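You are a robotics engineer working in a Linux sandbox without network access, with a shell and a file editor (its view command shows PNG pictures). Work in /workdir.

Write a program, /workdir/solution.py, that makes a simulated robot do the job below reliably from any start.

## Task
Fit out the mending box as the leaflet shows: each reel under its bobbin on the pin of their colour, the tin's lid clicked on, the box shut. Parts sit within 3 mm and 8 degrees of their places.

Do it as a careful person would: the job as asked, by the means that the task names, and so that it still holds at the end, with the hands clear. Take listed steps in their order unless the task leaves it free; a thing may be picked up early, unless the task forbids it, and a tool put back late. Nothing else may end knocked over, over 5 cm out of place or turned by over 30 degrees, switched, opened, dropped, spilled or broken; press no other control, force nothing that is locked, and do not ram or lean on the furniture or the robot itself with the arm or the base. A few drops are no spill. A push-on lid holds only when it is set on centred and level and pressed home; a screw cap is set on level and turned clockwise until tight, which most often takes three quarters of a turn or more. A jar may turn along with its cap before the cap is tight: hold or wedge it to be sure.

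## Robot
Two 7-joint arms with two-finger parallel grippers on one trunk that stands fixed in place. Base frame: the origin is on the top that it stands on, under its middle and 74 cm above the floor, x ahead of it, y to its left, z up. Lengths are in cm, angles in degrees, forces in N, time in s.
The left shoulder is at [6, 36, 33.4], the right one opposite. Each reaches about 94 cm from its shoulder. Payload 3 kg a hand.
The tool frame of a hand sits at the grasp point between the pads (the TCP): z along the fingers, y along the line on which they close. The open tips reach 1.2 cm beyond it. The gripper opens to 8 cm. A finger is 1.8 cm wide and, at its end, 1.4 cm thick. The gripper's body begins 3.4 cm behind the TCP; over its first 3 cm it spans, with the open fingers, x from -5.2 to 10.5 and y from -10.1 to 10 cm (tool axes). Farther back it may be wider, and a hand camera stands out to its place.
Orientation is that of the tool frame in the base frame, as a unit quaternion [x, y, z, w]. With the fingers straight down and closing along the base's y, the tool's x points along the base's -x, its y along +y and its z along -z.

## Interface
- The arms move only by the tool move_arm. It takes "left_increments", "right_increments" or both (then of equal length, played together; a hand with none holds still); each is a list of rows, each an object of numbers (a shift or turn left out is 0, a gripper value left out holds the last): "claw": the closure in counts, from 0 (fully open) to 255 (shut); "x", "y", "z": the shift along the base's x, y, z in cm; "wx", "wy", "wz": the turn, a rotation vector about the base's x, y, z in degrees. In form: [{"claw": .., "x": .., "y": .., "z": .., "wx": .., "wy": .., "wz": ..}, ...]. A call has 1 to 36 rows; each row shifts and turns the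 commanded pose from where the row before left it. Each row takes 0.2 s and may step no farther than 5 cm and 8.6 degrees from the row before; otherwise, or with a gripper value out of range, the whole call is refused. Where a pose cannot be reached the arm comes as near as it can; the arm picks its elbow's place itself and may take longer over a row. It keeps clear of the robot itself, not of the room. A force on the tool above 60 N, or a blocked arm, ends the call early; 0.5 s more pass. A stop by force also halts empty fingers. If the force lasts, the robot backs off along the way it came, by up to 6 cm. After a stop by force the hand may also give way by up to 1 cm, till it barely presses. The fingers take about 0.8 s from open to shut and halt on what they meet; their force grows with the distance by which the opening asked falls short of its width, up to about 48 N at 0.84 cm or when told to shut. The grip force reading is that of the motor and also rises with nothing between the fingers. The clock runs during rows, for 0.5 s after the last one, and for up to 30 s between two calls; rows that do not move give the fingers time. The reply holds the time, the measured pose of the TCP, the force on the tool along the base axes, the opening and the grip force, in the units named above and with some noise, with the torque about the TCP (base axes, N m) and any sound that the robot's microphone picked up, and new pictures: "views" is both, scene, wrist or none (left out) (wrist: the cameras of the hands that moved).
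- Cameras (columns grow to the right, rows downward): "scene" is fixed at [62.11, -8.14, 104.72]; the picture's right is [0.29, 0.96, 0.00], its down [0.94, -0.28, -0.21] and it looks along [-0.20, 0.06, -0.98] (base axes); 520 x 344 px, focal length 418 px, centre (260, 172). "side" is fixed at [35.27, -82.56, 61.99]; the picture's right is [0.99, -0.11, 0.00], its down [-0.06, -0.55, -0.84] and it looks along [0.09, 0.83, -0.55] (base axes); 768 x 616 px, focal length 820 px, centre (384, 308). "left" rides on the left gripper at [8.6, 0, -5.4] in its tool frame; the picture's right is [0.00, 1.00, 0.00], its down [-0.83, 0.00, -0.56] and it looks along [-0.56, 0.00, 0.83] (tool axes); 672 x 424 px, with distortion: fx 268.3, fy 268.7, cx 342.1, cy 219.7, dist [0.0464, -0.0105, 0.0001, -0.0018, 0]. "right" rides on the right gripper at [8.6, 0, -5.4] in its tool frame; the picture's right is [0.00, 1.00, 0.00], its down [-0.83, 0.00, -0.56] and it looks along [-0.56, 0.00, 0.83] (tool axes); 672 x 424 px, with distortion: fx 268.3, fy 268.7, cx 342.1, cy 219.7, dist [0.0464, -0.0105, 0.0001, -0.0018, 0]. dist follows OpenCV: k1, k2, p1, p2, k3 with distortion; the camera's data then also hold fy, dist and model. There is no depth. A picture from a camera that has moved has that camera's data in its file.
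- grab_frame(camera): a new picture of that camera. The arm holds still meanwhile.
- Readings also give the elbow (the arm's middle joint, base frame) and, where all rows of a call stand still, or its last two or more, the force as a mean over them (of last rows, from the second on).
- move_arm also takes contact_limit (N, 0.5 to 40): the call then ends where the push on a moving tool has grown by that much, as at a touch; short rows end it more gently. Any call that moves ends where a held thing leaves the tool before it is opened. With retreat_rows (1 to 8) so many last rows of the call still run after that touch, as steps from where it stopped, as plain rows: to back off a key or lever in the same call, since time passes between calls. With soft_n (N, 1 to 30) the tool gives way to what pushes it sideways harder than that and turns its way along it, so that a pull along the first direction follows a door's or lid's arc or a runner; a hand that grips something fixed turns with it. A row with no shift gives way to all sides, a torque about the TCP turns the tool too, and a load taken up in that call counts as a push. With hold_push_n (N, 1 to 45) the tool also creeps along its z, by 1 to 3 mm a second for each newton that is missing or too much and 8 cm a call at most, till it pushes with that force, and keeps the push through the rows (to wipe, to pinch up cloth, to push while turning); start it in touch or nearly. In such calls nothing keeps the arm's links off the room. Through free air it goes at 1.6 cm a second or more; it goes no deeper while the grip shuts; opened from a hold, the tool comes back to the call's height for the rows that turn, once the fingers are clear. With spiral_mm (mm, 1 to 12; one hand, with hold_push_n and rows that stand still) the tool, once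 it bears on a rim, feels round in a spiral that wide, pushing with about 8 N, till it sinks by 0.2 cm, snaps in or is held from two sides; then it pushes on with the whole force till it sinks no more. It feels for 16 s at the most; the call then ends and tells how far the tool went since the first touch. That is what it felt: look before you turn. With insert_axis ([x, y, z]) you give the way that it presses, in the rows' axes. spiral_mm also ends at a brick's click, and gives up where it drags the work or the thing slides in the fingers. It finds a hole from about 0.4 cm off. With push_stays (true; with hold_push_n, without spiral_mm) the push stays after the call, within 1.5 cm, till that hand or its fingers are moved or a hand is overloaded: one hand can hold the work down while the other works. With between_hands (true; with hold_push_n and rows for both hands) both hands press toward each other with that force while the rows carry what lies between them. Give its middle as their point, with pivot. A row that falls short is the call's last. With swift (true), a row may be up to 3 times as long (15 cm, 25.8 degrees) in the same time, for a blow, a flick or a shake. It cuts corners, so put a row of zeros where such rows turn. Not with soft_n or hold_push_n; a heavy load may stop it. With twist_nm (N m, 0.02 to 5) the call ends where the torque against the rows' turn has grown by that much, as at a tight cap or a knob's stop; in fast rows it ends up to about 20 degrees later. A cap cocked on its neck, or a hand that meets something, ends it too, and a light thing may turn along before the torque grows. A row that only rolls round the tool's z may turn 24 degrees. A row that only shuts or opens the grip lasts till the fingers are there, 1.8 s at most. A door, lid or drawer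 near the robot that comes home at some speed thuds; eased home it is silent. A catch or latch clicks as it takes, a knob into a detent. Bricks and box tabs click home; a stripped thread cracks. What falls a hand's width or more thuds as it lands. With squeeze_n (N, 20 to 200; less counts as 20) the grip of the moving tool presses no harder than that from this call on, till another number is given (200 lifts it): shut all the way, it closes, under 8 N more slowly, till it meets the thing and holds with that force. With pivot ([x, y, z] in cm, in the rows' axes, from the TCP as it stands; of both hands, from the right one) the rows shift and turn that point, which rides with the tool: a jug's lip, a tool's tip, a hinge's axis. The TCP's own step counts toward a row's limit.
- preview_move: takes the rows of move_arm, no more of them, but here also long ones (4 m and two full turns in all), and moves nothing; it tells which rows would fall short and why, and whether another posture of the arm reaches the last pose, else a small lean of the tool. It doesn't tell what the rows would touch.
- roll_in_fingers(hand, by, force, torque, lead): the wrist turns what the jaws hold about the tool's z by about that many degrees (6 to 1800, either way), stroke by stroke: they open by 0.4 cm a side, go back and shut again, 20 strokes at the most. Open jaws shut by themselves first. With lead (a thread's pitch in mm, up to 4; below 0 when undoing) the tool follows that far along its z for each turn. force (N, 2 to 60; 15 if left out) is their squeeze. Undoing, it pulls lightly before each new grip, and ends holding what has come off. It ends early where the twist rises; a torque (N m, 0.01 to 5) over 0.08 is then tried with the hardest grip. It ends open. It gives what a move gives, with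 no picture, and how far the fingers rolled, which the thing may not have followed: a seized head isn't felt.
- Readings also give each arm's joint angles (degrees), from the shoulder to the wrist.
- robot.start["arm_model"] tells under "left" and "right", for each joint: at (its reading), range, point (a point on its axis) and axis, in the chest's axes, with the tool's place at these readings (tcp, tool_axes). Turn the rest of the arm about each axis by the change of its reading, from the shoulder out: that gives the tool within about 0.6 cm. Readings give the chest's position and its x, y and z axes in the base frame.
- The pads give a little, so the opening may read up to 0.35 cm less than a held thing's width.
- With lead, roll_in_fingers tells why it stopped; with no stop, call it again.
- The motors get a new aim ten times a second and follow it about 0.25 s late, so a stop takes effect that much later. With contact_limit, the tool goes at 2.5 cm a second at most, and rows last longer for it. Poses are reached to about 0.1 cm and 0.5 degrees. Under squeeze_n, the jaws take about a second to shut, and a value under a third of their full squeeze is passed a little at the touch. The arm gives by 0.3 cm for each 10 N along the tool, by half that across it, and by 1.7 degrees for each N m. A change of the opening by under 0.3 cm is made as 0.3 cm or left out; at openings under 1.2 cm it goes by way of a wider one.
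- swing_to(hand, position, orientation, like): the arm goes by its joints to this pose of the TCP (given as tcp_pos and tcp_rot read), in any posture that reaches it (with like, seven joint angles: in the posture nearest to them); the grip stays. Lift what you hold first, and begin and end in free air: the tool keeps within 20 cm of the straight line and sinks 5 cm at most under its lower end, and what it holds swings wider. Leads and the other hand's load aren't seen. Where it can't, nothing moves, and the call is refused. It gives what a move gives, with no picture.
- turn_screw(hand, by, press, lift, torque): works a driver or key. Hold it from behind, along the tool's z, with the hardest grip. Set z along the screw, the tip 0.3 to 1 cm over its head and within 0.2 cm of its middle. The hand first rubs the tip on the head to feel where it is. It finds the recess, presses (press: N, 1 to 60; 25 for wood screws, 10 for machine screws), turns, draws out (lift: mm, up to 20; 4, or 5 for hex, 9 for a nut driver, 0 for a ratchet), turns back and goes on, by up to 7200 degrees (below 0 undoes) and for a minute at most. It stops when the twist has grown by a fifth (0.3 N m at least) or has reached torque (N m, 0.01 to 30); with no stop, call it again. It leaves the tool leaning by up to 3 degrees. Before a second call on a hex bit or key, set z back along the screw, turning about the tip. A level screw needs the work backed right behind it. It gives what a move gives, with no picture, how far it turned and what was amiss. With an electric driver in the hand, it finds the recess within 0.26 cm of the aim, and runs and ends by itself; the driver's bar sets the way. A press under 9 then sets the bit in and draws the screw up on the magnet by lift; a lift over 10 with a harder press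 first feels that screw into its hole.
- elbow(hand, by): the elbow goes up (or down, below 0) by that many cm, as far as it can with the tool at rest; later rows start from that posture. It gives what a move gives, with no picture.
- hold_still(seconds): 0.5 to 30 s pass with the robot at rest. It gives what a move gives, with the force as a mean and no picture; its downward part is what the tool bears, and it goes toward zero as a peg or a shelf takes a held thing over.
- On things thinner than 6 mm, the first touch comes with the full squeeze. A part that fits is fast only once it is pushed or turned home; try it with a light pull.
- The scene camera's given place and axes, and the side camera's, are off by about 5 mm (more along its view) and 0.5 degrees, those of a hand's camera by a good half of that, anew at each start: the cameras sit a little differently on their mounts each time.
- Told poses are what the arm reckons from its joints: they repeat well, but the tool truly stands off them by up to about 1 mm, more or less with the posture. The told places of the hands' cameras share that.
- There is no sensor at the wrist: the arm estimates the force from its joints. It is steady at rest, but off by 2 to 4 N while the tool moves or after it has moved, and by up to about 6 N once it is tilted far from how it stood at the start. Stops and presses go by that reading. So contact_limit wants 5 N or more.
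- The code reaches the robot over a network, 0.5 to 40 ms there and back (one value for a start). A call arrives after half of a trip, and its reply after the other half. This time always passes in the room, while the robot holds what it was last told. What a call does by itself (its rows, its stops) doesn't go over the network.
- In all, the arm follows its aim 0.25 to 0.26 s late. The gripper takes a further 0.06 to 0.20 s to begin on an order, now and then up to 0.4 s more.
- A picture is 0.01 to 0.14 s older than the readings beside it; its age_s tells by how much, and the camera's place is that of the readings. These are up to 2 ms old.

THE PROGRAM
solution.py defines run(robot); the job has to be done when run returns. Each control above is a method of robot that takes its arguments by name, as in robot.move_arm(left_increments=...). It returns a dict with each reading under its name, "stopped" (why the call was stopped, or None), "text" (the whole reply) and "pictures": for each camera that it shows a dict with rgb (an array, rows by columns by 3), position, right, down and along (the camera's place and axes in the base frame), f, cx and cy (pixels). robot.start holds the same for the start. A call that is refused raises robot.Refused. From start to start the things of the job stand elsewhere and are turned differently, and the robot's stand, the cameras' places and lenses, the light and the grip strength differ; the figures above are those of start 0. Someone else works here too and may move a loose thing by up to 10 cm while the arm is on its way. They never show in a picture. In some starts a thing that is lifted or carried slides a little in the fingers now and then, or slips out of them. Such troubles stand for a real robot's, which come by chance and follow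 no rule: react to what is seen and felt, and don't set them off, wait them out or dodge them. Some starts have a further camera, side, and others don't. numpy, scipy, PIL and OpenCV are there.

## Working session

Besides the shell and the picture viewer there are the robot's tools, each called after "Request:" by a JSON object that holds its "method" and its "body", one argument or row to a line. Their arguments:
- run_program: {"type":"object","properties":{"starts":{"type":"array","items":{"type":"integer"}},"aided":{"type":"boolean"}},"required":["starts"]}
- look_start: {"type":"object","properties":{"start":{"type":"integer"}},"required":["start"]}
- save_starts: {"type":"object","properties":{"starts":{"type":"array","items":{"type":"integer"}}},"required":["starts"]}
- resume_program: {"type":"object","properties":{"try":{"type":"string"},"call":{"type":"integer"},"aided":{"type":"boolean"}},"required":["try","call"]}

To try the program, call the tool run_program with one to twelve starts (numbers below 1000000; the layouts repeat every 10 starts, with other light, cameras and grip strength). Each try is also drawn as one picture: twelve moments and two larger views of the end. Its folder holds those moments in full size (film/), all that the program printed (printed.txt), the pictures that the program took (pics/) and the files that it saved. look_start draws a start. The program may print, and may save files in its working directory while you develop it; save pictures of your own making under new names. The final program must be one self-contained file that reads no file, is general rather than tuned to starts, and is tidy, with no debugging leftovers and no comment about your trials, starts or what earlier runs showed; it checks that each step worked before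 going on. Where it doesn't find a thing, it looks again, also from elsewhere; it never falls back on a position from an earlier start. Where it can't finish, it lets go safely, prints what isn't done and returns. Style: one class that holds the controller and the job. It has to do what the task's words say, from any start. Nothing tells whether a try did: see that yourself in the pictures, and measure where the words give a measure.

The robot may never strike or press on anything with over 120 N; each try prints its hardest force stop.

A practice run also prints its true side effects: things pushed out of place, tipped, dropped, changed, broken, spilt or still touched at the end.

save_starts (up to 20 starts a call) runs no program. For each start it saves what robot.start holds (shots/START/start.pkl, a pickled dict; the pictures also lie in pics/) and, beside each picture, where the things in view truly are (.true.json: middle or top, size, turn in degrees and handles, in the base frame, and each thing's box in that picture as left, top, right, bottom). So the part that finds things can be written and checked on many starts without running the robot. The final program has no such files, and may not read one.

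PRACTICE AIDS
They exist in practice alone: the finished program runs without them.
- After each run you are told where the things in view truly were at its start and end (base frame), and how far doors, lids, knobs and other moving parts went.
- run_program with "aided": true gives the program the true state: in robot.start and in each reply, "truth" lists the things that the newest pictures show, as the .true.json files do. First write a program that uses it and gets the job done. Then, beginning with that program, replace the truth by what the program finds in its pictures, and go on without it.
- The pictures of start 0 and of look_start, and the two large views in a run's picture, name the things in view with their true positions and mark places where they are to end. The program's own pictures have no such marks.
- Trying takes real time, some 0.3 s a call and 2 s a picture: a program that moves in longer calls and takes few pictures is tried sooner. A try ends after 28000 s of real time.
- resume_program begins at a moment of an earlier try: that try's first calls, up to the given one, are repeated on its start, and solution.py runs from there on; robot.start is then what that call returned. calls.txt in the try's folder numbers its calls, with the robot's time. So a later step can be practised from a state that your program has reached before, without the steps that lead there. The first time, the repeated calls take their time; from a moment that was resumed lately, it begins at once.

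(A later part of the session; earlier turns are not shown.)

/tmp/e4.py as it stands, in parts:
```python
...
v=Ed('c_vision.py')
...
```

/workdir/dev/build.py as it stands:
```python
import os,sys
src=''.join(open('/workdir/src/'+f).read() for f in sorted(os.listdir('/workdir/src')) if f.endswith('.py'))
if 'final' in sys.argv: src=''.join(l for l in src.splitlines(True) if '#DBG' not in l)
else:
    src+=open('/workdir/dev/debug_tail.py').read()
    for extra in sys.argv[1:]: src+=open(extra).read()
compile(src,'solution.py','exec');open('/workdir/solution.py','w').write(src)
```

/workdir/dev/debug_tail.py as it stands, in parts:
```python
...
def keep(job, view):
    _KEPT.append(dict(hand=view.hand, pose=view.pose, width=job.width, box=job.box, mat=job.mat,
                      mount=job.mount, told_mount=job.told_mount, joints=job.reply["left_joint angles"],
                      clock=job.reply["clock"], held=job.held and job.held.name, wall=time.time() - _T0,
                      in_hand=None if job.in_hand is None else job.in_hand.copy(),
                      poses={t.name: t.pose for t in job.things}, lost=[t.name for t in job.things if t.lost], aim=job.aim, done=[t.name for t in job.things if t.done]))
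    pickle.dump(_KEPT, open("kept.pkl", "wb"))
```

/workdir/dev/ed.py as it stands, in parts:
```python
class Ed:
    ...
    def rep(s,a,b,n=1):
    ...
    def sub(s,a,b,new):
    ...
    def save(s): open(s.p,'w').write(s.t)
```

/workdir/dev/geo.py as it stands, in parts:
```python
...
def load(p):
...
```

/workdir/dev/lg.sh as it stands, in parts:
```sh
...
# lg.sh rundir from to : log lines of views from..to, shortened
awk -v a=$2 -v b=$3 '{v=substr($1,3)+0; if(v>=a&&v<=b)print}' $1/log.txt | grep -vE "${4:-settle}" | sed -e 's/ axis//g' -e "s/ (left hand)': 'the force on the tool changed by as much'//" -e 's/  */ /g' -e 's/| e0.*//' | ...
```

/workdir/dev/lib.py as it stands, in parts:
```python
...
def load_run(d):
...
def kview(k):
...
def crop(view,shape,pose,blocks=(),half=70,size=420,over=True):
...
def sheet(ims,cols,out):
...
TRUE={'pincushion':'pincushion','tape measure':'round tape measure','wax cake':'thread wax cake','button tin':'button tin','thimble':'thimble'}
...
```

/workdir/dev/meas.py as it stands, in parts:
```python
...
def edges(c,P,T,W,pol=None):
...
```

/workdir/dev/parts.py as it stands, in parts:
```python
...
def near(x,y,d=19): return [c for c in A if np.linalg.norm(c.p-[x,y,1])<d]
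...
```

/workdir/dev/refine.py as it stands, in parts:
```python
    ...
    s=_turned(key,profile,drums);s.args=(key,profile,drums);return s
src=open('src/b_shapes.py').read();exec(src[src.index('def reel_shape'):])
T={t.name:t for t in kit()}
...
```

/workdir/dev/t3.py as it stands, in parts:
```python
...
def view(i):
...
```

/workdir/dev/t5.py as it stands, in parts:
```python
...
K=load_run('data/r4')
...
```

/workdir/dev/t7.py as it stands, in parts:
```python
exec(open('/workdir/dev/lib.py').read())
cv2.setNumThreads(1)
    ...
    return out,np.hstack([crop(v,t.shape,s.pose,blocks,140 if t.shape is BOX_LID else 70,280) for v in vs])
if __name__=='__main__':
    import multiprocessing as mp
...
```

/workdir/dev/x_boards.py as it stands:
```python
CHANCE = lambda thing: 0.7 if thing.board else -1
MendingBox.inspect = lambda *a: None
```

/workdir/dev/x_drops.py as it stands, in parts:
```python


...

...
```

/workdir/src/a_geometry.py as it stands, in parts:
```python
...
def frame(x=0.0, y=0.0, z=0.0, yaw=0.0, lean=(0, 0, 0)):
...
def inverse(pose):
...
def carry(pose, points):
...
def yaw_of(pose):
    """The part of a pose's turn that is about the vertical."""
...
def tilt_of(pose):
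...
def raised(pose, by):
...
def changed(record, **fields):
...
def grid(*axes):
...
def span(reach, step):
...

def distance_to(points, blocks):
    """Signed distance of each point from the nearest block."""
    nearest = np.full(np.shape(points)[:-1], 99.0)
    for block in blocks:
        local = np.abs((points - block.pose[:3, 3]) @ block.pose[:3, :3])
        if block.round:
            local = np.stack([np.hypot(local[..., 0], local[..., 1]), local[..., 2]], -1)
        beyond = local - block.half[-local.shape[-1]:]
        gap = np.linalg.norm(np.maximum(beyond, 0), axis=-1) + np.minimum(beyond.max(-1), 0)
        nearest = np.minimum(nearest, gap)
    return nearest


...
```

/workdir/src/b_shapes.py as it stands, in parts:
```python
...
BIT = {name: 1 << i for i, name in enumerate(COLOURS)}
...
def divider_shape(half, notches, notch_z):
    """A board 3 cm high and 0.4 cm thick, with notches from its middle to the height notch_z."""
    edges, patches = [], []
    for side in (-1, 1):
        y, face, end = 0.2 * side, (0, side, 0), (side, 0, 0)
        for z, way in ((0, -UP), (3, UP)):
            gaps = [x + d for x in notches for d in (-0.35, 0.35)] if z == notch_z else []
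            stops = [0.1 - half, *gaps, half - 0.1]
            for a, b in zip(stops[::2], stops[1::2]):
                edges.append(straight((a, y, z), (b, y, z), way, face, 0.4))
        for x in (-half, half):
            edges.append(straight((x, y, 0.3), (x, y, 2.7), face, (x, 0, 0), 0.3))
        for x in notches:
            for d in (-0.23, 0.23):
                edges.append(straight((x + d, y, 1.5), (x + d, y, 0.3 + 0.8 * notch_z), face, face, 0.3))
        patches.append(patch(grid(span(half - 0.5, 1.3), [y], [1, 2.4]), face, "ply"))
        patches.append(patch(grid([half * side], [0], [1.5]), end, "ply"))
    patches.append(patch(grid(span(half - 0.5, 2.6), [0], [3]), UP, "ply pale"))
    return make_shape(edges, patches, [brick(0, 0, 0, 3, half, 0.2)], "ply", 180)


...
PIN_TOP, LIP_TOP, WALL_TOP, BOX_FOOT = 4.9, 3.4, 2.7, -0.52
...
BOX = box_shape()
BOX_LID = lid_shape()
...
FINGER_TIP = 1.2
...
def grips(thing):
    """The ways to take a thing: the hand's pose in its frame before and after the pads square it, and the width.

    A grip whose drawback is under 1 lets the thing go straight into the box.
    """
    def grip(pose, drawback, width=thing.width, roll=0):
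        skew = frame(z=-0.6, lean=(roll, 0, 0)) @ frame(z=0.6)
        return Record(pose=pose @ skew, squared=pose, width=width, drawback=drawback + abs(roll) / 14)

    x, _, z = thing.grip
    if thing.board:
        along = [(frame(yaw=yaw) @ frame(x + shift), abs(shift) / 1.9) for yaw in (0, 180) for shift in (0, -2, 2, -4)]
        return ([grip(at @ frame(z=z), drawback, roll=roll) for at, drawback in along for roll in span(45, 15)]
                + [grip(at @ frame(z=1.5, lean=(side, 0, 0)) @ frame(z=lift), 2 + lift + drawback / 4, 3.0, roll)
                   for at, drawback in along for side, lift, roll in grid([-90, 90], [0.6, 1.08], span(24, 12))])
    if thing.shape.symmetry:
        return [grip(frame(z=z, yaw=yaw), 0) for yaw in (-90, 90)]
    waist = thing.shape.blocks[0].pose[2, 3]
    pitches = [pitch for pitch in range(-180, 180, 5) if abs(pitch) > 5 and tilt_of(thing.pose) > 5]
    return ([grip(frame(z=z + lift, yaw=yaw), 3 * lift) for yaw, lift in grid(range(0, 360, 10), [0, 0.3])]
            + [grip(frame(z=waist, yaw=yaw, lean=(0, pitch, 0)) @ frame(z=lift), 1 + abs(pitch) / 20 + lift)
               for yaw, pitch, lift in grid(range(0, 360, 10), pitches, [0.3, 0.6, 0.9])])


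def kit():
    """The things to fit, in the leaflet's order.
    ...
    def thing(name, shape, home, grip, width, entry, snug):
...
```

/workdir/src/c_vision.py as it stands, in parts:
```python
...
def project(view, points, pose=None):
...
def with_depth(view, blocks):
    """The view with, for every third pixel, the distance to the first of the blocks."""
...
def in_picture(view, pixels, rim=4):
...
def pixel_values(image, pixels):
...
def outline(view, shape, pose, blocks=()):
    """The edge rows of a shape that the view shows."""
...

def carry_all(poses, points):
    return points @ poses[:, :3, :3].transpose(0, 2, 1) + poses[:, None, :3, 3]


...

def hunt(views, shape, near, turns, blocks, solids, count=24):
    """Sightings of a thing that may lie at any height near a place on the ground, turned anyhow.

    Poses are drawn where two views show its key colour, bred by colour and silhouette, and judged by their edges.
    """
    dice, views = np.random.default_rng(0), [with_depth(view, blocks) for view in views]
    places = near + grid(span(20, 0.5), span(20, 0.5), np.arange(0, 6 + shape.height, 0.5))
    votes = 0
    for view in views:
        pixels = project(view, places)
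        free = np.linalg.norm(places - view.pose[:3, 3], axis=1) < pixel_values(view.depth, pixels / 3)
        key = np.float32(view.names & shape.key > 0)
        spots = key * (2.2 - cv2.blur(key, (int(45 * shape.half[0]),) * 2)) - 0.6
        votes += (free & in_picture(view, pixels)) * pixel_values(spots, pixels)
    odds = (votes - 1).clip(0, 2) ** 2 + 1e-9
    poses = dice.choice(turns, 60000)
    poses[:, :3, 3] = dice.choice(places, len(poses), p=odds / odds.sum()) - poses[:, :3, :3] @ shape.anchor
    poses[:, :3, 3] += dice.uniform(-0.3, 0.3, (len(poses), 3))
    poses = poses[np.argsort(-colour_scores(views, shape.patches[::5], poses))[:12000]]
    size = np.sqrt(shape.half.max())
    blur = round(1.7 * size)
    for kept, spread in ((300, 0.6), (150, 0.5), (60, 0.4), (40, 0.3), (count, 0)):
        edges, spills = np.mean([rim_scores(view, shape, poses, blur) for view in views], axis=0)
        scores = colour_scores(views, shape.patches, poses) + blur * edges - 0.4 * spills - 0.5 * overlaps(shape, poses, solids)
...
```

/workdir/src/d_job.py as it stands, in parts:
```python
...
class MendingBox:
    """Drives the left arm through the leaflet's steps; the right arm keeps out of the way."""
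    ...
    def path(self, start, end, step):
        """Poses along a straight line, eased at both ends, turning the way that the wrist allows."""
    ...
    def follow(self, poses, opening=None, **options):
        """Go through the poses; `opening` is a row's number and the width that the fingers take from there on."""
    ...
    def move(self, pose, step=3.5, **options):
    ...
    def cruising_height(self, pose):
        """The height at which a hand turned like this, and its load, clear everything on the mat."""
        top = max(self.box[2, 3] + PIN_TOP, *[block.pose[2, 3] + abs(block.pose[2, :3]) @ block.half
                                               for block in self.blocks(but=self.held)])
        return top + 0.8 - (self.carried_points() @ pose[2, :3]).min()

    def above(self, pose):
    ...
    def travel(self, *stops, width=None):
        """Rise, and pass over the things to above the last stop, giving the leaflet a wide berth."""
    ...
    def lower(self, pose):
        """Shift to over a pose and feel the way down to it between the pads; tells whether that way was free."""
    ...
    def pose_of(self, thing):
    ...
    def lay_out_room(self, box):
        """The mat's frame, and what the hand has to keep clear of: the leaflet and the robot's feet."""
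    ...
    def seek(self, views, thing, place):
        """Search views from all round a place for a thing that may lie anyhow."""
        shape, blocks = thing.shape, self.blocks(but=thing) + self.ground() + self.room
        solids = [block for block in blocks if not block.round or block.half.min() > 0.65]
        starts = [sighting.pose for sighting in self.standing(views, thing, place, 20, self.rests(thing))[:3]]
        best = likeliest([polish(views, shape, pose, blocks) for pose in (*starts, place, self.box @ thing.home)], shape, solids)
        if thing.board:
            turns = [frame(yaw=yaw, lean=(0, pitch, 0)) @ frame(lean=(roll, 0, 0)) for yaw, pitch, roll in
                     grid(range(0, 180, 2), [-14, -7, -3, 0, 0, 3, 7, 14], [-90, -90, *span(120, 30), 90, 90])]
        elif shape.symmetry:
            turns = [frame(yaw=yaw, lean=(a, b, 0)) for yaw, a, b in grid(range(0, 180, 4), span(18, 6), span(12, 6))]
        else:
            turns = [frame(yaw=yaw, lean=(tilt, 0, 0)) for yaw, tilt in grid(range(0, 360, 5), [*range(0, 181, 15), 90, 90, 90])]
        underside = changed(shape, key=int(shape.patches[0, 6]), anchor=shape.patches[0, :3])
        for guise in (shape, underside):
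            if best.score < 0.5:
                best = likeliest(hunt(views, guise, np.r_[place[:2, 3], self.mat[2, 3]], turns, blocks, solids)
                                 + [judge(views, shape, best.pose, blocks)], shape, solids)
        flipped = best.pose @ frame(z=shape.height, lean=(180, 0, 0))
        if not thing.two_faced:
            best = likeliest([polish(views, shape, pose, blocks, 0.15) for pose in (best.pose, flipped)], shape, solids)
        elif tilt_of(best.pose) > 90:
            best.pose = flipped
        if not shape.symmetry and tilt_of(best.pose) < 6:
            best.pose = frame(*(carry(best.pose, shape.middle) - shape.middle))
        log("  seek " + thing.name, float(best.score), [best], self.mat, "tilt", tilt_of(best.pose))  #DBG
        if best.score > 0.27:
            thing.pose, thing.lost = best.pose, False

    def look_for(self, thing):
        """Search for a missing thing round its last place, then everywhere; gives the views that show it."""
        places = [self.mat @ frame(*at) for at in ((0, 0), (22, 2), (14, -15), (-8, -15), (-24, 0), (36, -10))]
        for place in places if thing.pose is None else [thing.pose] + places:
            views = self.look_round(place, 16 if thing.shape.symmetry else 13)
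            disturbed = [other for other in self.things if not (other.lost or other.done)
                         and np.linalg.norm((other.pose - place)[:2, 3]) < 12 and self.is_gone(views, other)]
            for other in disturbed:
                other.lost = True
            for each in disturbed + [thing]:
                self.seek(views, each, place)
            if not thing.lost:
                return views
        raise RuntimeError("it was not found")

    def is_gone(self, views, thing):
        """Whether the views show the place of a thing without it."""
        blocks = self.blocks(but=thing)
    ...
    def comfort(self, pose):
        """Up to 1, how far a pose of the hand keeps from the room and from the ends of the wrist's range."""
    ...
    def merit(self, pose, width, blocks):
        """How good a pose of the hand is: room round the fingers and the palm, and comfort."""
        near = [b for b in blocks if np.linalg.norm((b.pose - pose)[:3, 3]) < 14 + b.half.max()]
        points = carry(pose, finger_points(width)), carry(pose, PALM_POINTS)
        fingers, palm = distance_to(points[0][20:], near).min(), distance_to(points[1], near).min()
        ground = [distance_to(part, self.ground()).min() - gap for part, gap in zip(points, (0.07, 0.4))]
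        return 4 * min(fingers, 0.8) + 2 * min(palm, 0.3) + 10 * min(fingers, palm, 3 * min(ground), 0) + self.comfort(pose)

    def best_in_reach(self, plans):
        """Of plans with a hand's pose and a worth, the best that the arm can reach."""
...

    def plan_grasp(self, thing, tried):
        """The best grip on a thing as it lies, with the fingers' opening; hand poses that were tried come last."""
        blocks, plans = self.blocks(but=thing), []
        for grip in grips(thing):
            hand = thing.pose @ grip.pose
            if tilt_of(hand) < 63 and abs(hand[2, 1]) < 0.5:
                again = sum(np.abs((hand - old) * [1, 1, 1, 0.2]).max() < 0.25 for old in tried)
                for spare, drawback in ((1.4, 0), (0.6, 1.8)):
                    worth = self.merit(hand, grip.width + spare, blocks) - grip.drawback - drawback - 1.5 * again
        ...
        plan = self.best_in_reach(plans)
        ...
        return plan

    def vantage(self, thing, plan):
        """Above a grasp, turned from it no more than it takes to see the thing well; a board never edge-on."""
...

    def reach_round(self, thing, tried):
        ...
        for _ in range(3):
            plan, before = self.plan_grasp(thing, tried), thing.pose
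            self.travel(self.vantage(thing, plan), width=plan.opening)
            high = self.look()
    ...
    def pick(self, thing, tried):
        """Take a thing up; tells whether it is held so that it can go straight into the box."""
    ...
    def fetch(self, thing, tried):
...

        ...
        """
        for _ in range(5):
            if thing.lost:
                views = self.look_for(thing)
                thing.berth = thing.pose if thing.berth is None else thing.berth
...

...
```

View /workdir/dev/a.png

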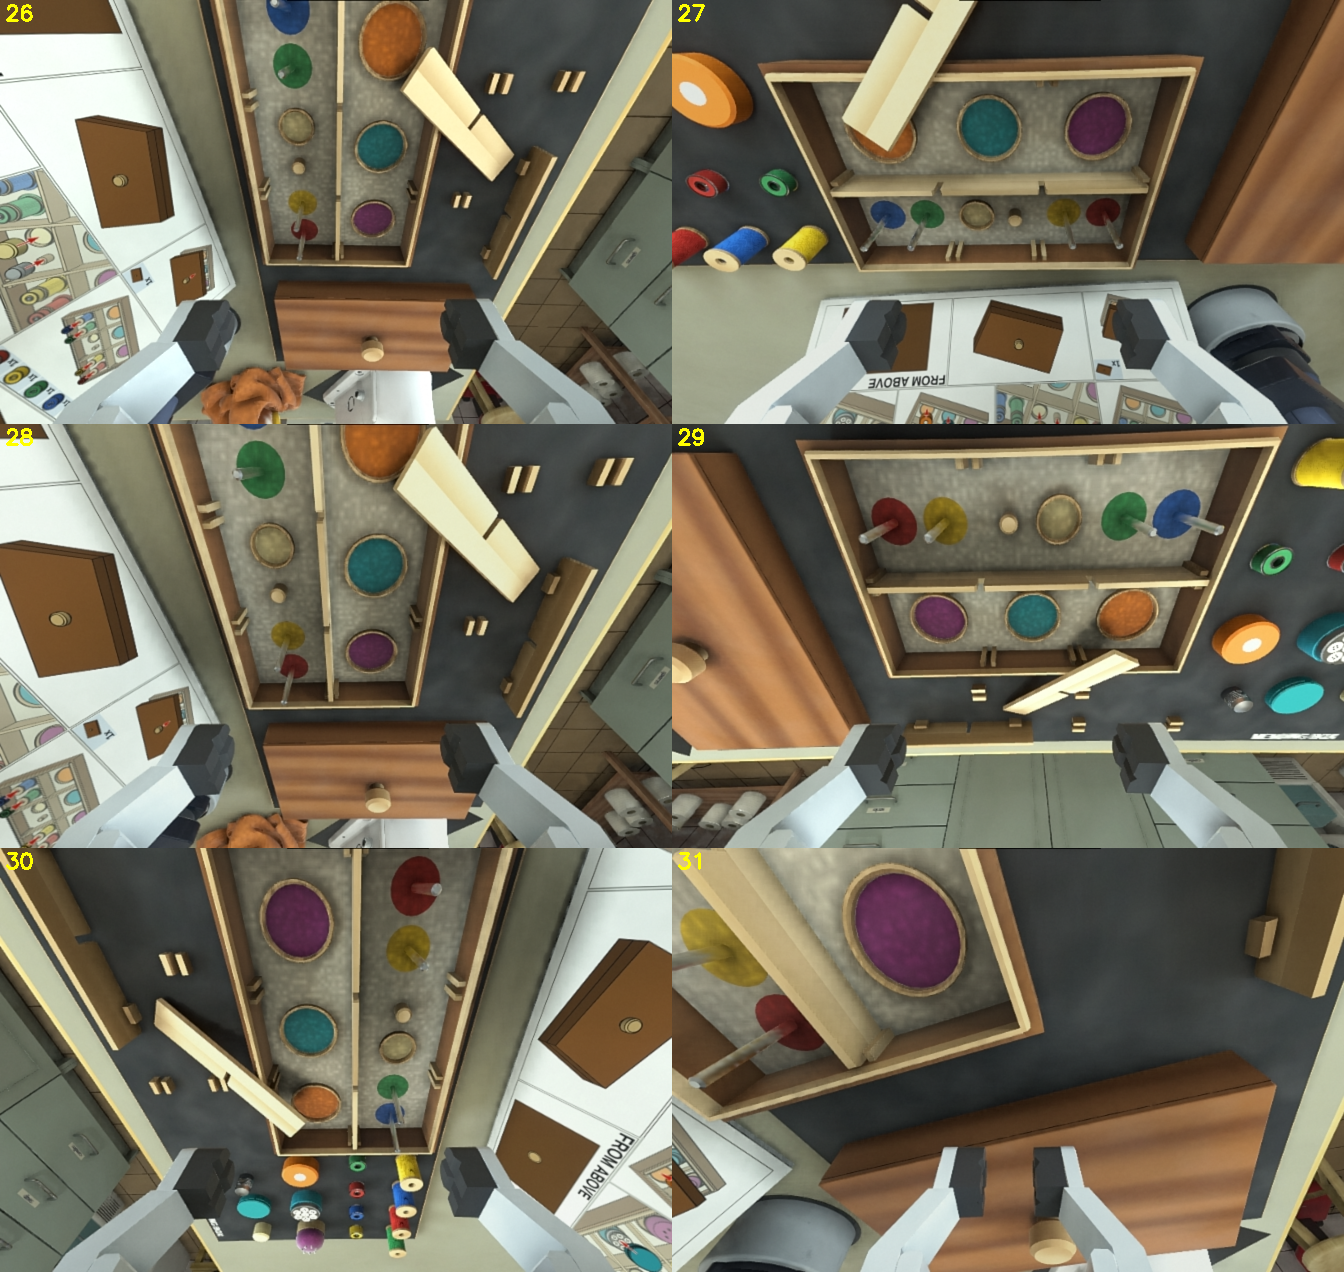

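```bash
cd /workdir && cat dev/ed.py && cat > dev/e1.py <<'EOF'
exec(open('/workdir/dev/ed.py').read())
Ed('c_vision.py').rep('''def carry_all(poses, points):''','''def without_edges_of(view, known):
    """The view with the edges of the known things, given as shapes and poses, rubbed out."""
    lines = view.lines[0].copy()
    for shape, pose in known:
        rows = outline(view, shape, pose)
        ends = project(view, carry(pose, rows[:, None, :3] + [[-0.3], [0.3]] * rows[:, None, 3:6]))
        cv2.polylines(lines, list(np.int32(ends.round())), False, 0, 4)
    return changed(view, lines={0: lines})


def carry_all(poses, points):''').save()
Ed('b_shapes.py').rep('''[y], [1, 2.4]), face, "ply"))''','''[y], [1, 2.4]), face, "ply cream"))''').rep('''    waist = thing.shape.blocks[0].pose[2, 3]
    pitches = [pitch for pitch in range(-180, 180, 5) if abs(pitch) > 5 and tilt_of(thing.pose) > 5]
    return ([grip(frame(z=z + lift, yaw=yaw), 3 * lift) for yaw, lift in grid(range(0, 360, 10), [0, 0.3])]
            + [grip(frame(z=waist, yaw=yaw, lean=(0, pitch, 0)) @ frame(z=lift), 1 + abs(pitch) / 20 + lift)
               for yaw, pitch, lift in grid(range(0, 360, 10), pitches, [0.3, 0.6, 0.9])])
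''','''    yaws, waist = range(0, 360, 10), thing.shape.blocks[0].pose[2, 3]
    pitches = [pitch for pitch in range(-180, 180, 5) if abs(pitch) > 5 and tilt_of(thing.pose) > 5]
    from_above = [grip(frame(z=z + lift, yaw=yaw), 3 * lift) for yaw, lift in grid(yaws, [0, 0.3])]
    aslant = [grip(frame(z=waist, yaw=yaw, lean=(0, pitch, 0)) @ frame(z=lift), 1 + abs(pitch) / 20 + lift)
              for yaw, pitch, lift in grid(yaws, pitches, [0.3, 0.6, 0.9])]
    by_the_ends = [grip(frame(*thing.shape.middle, yaw, (90, 0, 0)) @ frame(z=lift), 7 + lift, thing.shape.height)
                   for yaw, lift in grid(yaws, [0.4, 1.1])]
    return from_above + aslant + by_the_ends
''').save()
Ed('d_job.py').rep('''        solids = [block for block in blocks if not block.round or block.half.min() > 0.65]
''','''        solids = [block for block in blocks if not block.round or block.half.min() > 0.65]
        known = [(BOX, self.box)] + [(other.shape, self.pose_of(other)) for other in self.things if not other.lost]
        views = [without_edges_of(view, known * (shape is not BOX_LID)) for view in views]
''').rep('''        fingers, palm = distance_to(points[0][20:], near).min(), distance_to(points[1], near).min()
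        ground = [distance_to(part, self.ground()).min() - gap for part, gap in zip(points, (0.07, 0.4))]
        return 4 * min(fingers, 0.8) + 2 * min(palm, 0.3) + 10 * min(fingers, palm, 3 * min(ground), 0) + self.comfort(pose)
''','''        fingers, palm = distance_to(points[0], near), distance_to(points[1], near).min()
        ground = min(distance_to(part, self.ground()).min() - gap for part, gap in zip(points, (0.07, 0.4)))
        clash = -min(fingers.min() - 0.03, palm, 3 * ground, 0)
        return 4 * min(fingers[20:].min(), 0.8) + 2 * min(palm, 0.3) - 10 * clash - 8 * (clash > 0) + self.comfort(pose)
''').sub('''    def plan_grasp(self''','''    def vantage(self''','''    def grasp_plans(self, thing, tried):
        """The grips on a thing as it lies, each with the fingers' opening; hand poses that were tried are worth less."""
        blocks, plans = self.blocks(but=thing), []
        for grip in grips(thing):
            hand = thing.pose @ grip.pose
            if tilt_of(hand) < 63 and abs(hand[2, 1]) < 0.5:
                again = sum(np.abs((hand - old) * [1, 1, 1, 0.2]).max() < 0.25 for old in tried)
                for spare, drawback in ((1.4, 0), (0.6, 1.8)):
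                    merit = self.merit(hand, grip.width + spare, blocks)
                    plans.append(changed(grip, hand=hand, opening=grip.width + spare, free=merit > -3,
                                         worth=merit - grip.drawback - drawback - 1.5 * again))
        return plans

    def drag_clear(self, thing):
        """Lay the shut fingers on a hemmed-in thing and draw it toward open room."""
        blocks, points = self.blocks(but=thing), carry(thing.pose, thing.shape.edges[:, :3])
        middle = carry(thing.pose, thing.shape.middle)
        shifts = grid(span(2.5, 0.5), span(2.5, 0.5), [0])
        gaps = distance_to(points[::3] + shifts[:, None], [b for b in blocks + self.room if top_of(b) > middle[2]])
        shift = shifts[(gaps.clip(0, 2.5).mean(1) + 2 * gaps.min(1).clip(None, 0.5) - 0.1 * np.hypot(*shifts.T[:2])).argmax()]
        top = points[np.hypot(*(points - middle).T[:2]) < 2.6, 2].max() + FINGER_TIP
        hands = [frame(*(middle[:2] + (x, y)), top, yaw) for x, y, yaw in grid(span(0.8, 0.4), span(0.8, 0.4), range(0, 360, 20))]
        hand = self.best_in_reach([Record(hand=hand, worth=min(self.merit(pose, 0, blocks) for pose in (hand, frame(*shift) @ hand))
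                                          - 4 * np.hypot(*(hand[:2, 3] - middle[:2]))) for hand in hands]).hand
        log("  drag", shift, hand[:3, 3] - middle, self.merit(hand, 0, blocks))  #DBG
        self.travel(hand)
        self.grip(25)
        if self.lower(raised(hand, 0.5)) and not self.move(raised(hand, -0.8), 0.2, contact_limit=6):
            self.follow([self.aim] * 4 + self.path(self.aim, frame(*shift) @ self.aim, 0.25), hold_push_n=7)
            self.aim = self.hand
            log("  dragged", (self.hand - hand)[:3, 3], self.reply["left_ft_force"])  #DBG
        self.move(self.above(self.aim), 1.0)
        thing.lost = True

''').rep('''            plan, before = self.plan_grasp(thing, tried), thing.pose
''','''            plan, before = self.best_in_reach(self.grasp_plans(thing, tried)), thing.pose
            log("  grasp worth", plan.worth, "drawback", plan.drawback, "open", plan.opening, "tilt", tilt_of(plan.hand), "in hand", tilt_of(plan.pose), plan.pose[:3, 3])  #DBG
''').rep('''        top = max(self.box[2, 3] + PIN_TOP, *[block.pose[2, 3] + abs(block.pose[2, :3]) @ block.half
                                               for block in self.blocks(but=self.held)])
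        return top + 0.8''','''        return max(map(top_of, self.blocks(but=self.held))) + 0.8''').rep('''        for _ in range(5):
            if thing.lost:
                views = self.look_for(thing)''','''        for go in range(6):
            if thing.lost:
                views = self.look_for(thing)''').rep('''                    return views
            if self.pick(thing, tried):''','''                    return views
                if go < 2 and not any(plan.free for plan in self.grasp_plans(thing, tried)):
                    self.drag_clear(thing)
                    continue
            if self.pick(thing, tried):''').save()
Ed('a_geometry.py').rep('''def distance_to(points''','''def top_of(block):
    return block.pose[2, 3] + abs(block.pose[2, :3]) @ block.half


def distance_to(points''').save()
EOF
python3 dev/e1.py
python3 - <<'EOF'
p='/workdir/dev/debug_tail.py';s=open(p).read()
s=s.replace('aim=job.aim, done','aim=job.aim, feet=job.feet, truth=job.reply.get("truth"), done');open(p,'w').write(s)
EOF
cat >> dev/lib.py <<'EOF'

def log(*parts):
    out, parts = [], list(parts)
    while parts:
        p = parts.pop(0)
        if isinstance(p, list) and p and isinstance(p[0], Record):
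            ref = parts.pop(0) if parts and getattr(parts[0], "shape", None) == (4, 4) else np.eye(4)
            for s in p:
                d = inverse(ref) @ s.pose
                out.append(f"e{s.edges:.2f} c{s.colours:.2f} n{s.seen} {d[:3, 3]} yaw {yaw_of(d):.0f}")
        else: out.append(f"{p:.2f}" if isinstance(p, float) else str(p))
    LOGGED.append(' '.join(out))
LOGGED=[]
def offline(k):
    """A job without a robot, in the state of a kept record."""
    j=MendingBox.__new__(MendingBox);j.things=kit();j.box=k['box'];j.mount=k['mount'];j.hand=j.aim=k['hand'];j.held=None;j.feet=k.get('feet',[])
    st=pickle.load(open('/workdir/shots/0/start.pkl','rb'));j.robot=Record(start=st);j.reply=dict(left_gripper_width=k['width'])
    j.shoulders={s:np.array(st['arm_model'][s]['point'][0]) for s in ('left','right')}
    j.lay_out_room(k['mat']@frame(z=-BOX_FOOT));j.T={t.name:t for t in j.things}
    for t in j.things: t.pose=k['poses'][t.name];t.lost=t.name in k['lost'];t.done=t.name in k['done']
    return j
EOF
cat > dev/t8.py <<'EOF'
exec(open('/workdir/dev/lib.py').read())
# t8.py pattern... : repeat every logged seek offline
import re,multiprocessing as mp
cv2.setNumThreads(1)
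def cases(patterns):
    out=[]
    for p in patterns:
        p,_,only=p.partition(':')
        for d in sorted(glob.glob(p)):
            for l in open(d+'/log.txt'):
                m=re.match(r'\[v(\d+)\]\s+seek (.+?) (\d\.\d\d) e',l)
                if m and (not only or m[1] in only.split(',')): out.append((d,int(m[1]),m[2],m[3]))
    return out
def case(c):
    d,i,n,was=c;K=load_run(d);ks=K[i-3:i+1];j=offline(ks[-1]);t=j.T[n];t.lost=True;views=[kview(k) for k in ks];t0=time.time()
    place=t.pose if t.pose is not None and np.hypot(*(t.pose-ks[-1]['hand'])[:2,3])<3 else frame(*ks[-1]['hand'][:2,3],j.mat[2,3])
    j.seek(views,t,place)
    name=TRUE.get(n,n.replace('first ','').replace('second ',''));m=carry(t.pose,t.shape.middle);errs=[]
    for k in ks:
        T=k.get('truth') or [];T=T['things'] if isinstance(T,dict) else T
        errs+=[(round(float(np.linalg.norm(m-x['centre'])),2),x.get('tilt')) for x in T if x['name']==name]
    blocks=j.blocks(but=t);vs=sorted(views,key=lambda v:-len(outline(v,t.shape,t.pose,blocks)))[:2]
    im=np.hstack([crop(v,t.shape,t.pose,blocks,140 if t.shape.symmetry else 70,280) for v in vs])
    return f'{d[5:]} v{i} {time.time()-t0:.0f}s was {was}{LOGGED[-1][6:]} err {min(errs,key=lambda e:e[0]) if errs else None}',cv2.putText(im,f'{d[14:]}:{i}',(3,18),0,.6,(0,255,255),2)
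if __name__=='__main__':
    R=mp.Pool(2).map(case,cases(sys.argv[1:]),1)
    for o,_ in R: print(o)
    sheet([im for _,im in R][:12],3,'dev/a.png')
EOF
OMP_NUM_THREADS=1 python3 dev/t8.py runs/010_start0:16,30,37 runs/010_start1:16 'runs/010_start[234]'
```

```text
class Ed:
    def __init__(s,p): s.p='/workdir/src/'+p;s.t=open(s.p).read()
    def rep(s,a,b,n=1):
        assert s.t.count(a)>=1 and (n==0 or s.t.count(a)==n),(a,s.t.count(a));s.t=s.t.replace(a,b);return s
    def sub(s,a,b,new):
        i=s.t.index(a);j=s.t.index(b,i+1) if b else len(s.t);s.t=s.t[:i]+new+s.t[j:];return s
    def save(s): open(s.p,'w').write(s.t)
010_start0 v16 14s was 0.69 long divider 0.69 e0.70 c1.00 n653 [ -0.05 -11.49   0.03] yaw 0 tilt 0.19 err None
010_start0 v30 30s was 0.48 first short divider 0.44 e0.44 c1.00 n328 [-19.71  -2.59   4.35] yaw 85 tilt 49.15 err None
010_start0 v37 32s was 0.32 first short divider 0.46 e0.53 c0.89 n266 [  3.74 -12.38   0.3 ] yaw 22 tilt 51.07 err None
010_start1 v16 37s was 0.81 long divider 0.73 e0.74 c1.00 n639 [-0.02 -6.66  1.28] yaw -1 tilt 90.36 err None
010_start2 v16 11s was 0.70 long divider 0.68 e0.68 c1.00 n754 [ -0.08 -12.99   0.11] yaw 0 tilt 0.23 err None
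010_start2 v36 9s was 0.68 second short divider 0.68 e0.69 c0.99 n496 [ -5.32 -15.26   0.06] yaw 16 tilt 0.41 err None
010_start3 v22 9s was 0.74 first short divider 0.57 e0.57 c1.00 n354 [-3.83  0.05  0.57] yaw 90 tilt 0.10 err None
010_start3 v30 8s was 0.65 second short divider 0.65 e0.65 c0.99 n499 [ -5.43 -15.41   0.07] yaw 16 tilt 0.21 err None
010_start4 v22 9s was 0.76 first short divider 0.76 e0.76 c0.99 n520 [  9.2  -16.45   0.05] yaw 10 tilt 0.16 err None
```

View /workdir/dev/a.png

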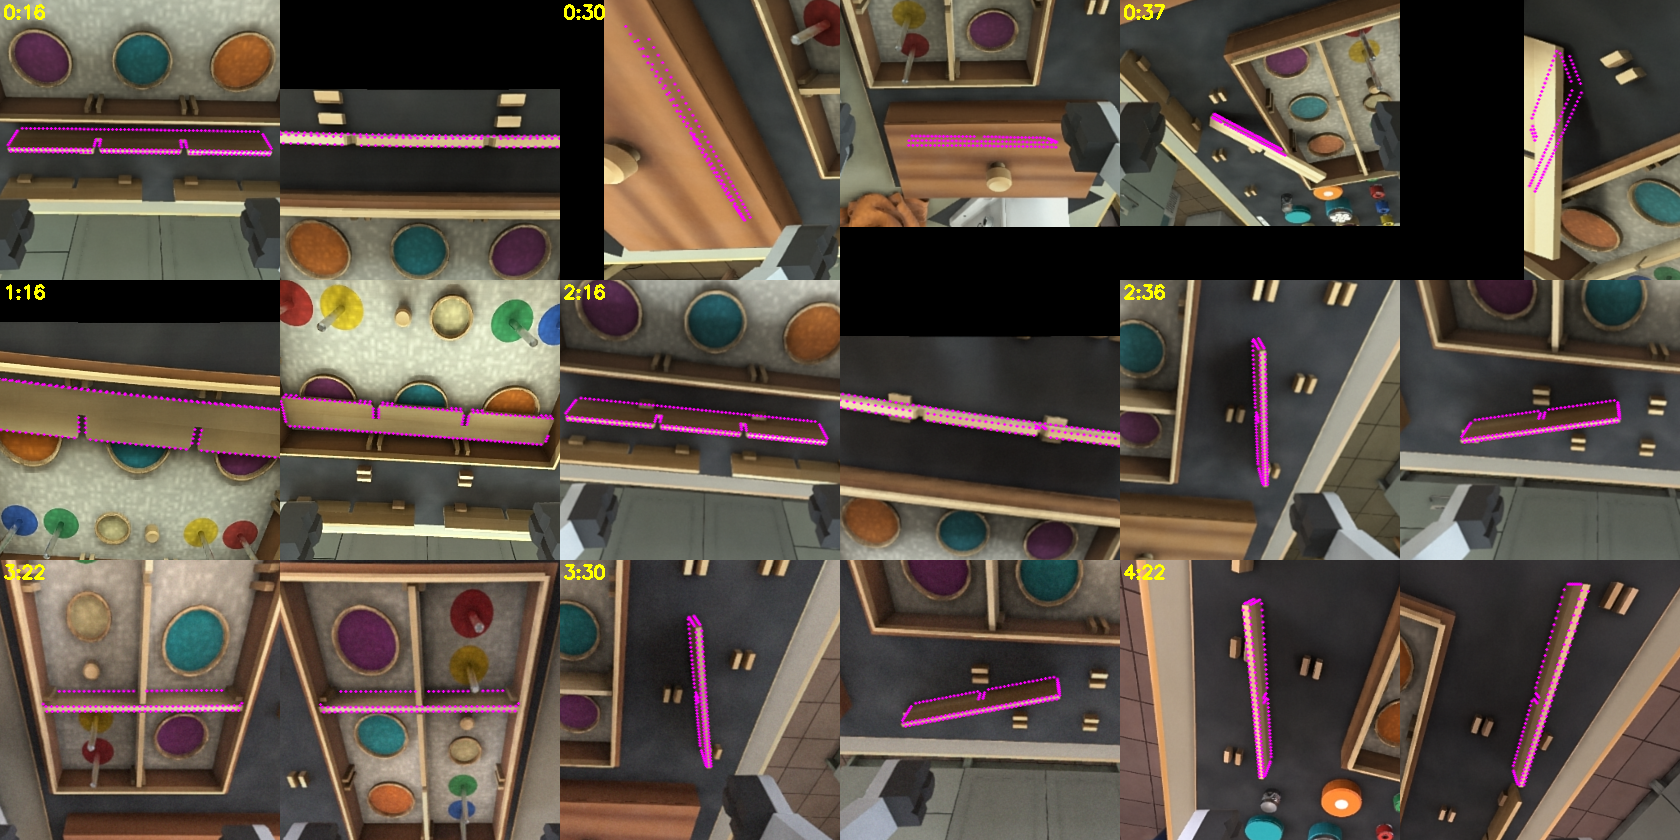

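```bash
cd /workdir && cat > dev/e2.py <<'EOF'
exec(open('/workdir/dev/ed.py').read())
Ed('c_vision.py').sub('''def hunt(views''','''    poses = dice.choice(turns''','''def colour_votes(view, shape, places, level):
    """For each place, how strongly the view shows a patch of the shape's key colour there.

    Wood is everywhere, so for a board it counts only where the ground at `level` lies behind the place.
    """
    pixels, sight = project(view, places), places - view.pose[:3, 3]
    beyond = pixel_values(view.depth, pixels / 3) / np.linalg.norm(sight, axis=1)
    key = np.float32(view.names & shape.key > 0)
    votes = pixel_values(key * (2.2 - cv2.blur(key, (int(45 * shape.half[0]),) * 2)) - 0.6, pixels)
    if shape.key & BIT["ply"]:
        votes = np.where(abs(view.pose[2, 3] + beyond * sight[:, 2] - level - 0.4) < 0.7, votes, votes.clip(None, 0.15))
    return votes * (beyond > 1) * in_picture(view, pixels)


def hunt(views, shape, near, turns, blocks, solids, count=24):
    """Sightings of a thing that may lie at any height near a place on the ground, turned anyhow.

    Poses are drawn where the views show its key colour, bred by colour and silhouette, and judged by their edges.
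    """
    dice, views = np.random.default_rng(0), [with_depth(view, blocks) for view in views]
    places = near + grid(span(20, 0.5), span(20, 0.5), np.arange(0, 6 + shape.height, 0.5))
    odds = (sum(colour_votes(view, shape, places, near[2]) for view in views) - 1).clip(0, 2) ** 2 + 1e-9
''').save()
Ed('d_job.py').rep('''[-14, -7, -3, 0, 0, 3, 7, 14], [-90, -90, *span(120, 30), 90, 90])]''','''[0, 0, *span(32, 8)], [-90, *span(120, 30), 90])]''').rep("if best.score > 0.27:\n            thing.pose, thing.lost = best.pose, False","if best.score > (0.48 if thing.board else 0.27):\n            thing.pose, thing.lost = best.pose, False").save()
EOF
python3 dev/e2.py; OMP_NUM_THREADS=1 python3 dev/t8.py runs/010_start0:30,37,51 runs/010_start1:16
```

```text
010_start0 v30 31s was 0.48 first short divider 0.67 e0.69 c0.97 n478 [  3.74 -11.16   2.63] yaw 37 tilt 77.11 err None
010_start0 v37 35s was 0.32 first short divider 0.35 e0.35 c1.00 n368 [-12.45   8.6    4.76] yaw -28 tilt 155.84 err None
010_start0 v51 23s was 0.29 first short divider 0.74 e0.75 c0.98 n359 [  3.59 -11.26   2.6 ] yaw 38 tilt 77.55 err None
010_start1 v16 28s was 0.81 long divider 0.73 e0.74 c1.00 n639 [-0.02 -6.66  1.28] yaw -1 tilt 90.36 err None
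```

View /workdir/dev/a.png

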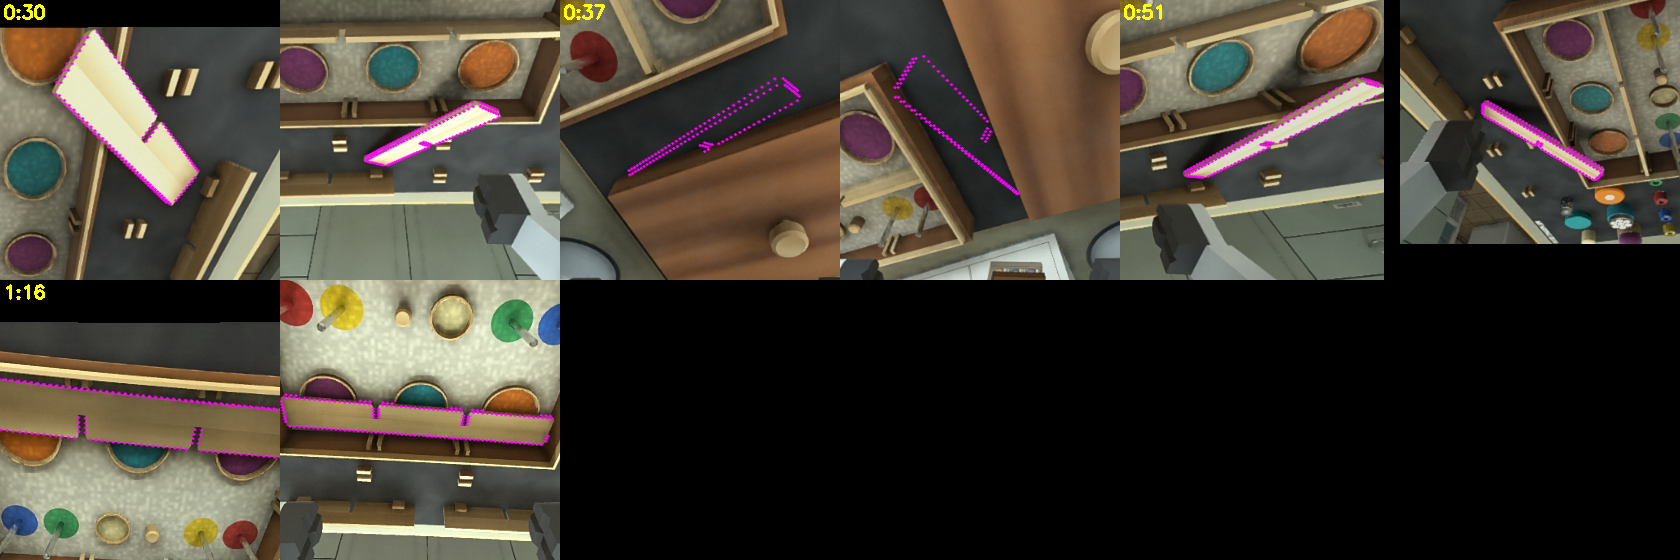

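```bash
cd /workdir && python3 dev/build.py dev/x_drops.py dev/x_boards.py
```

```text
(no output)
```

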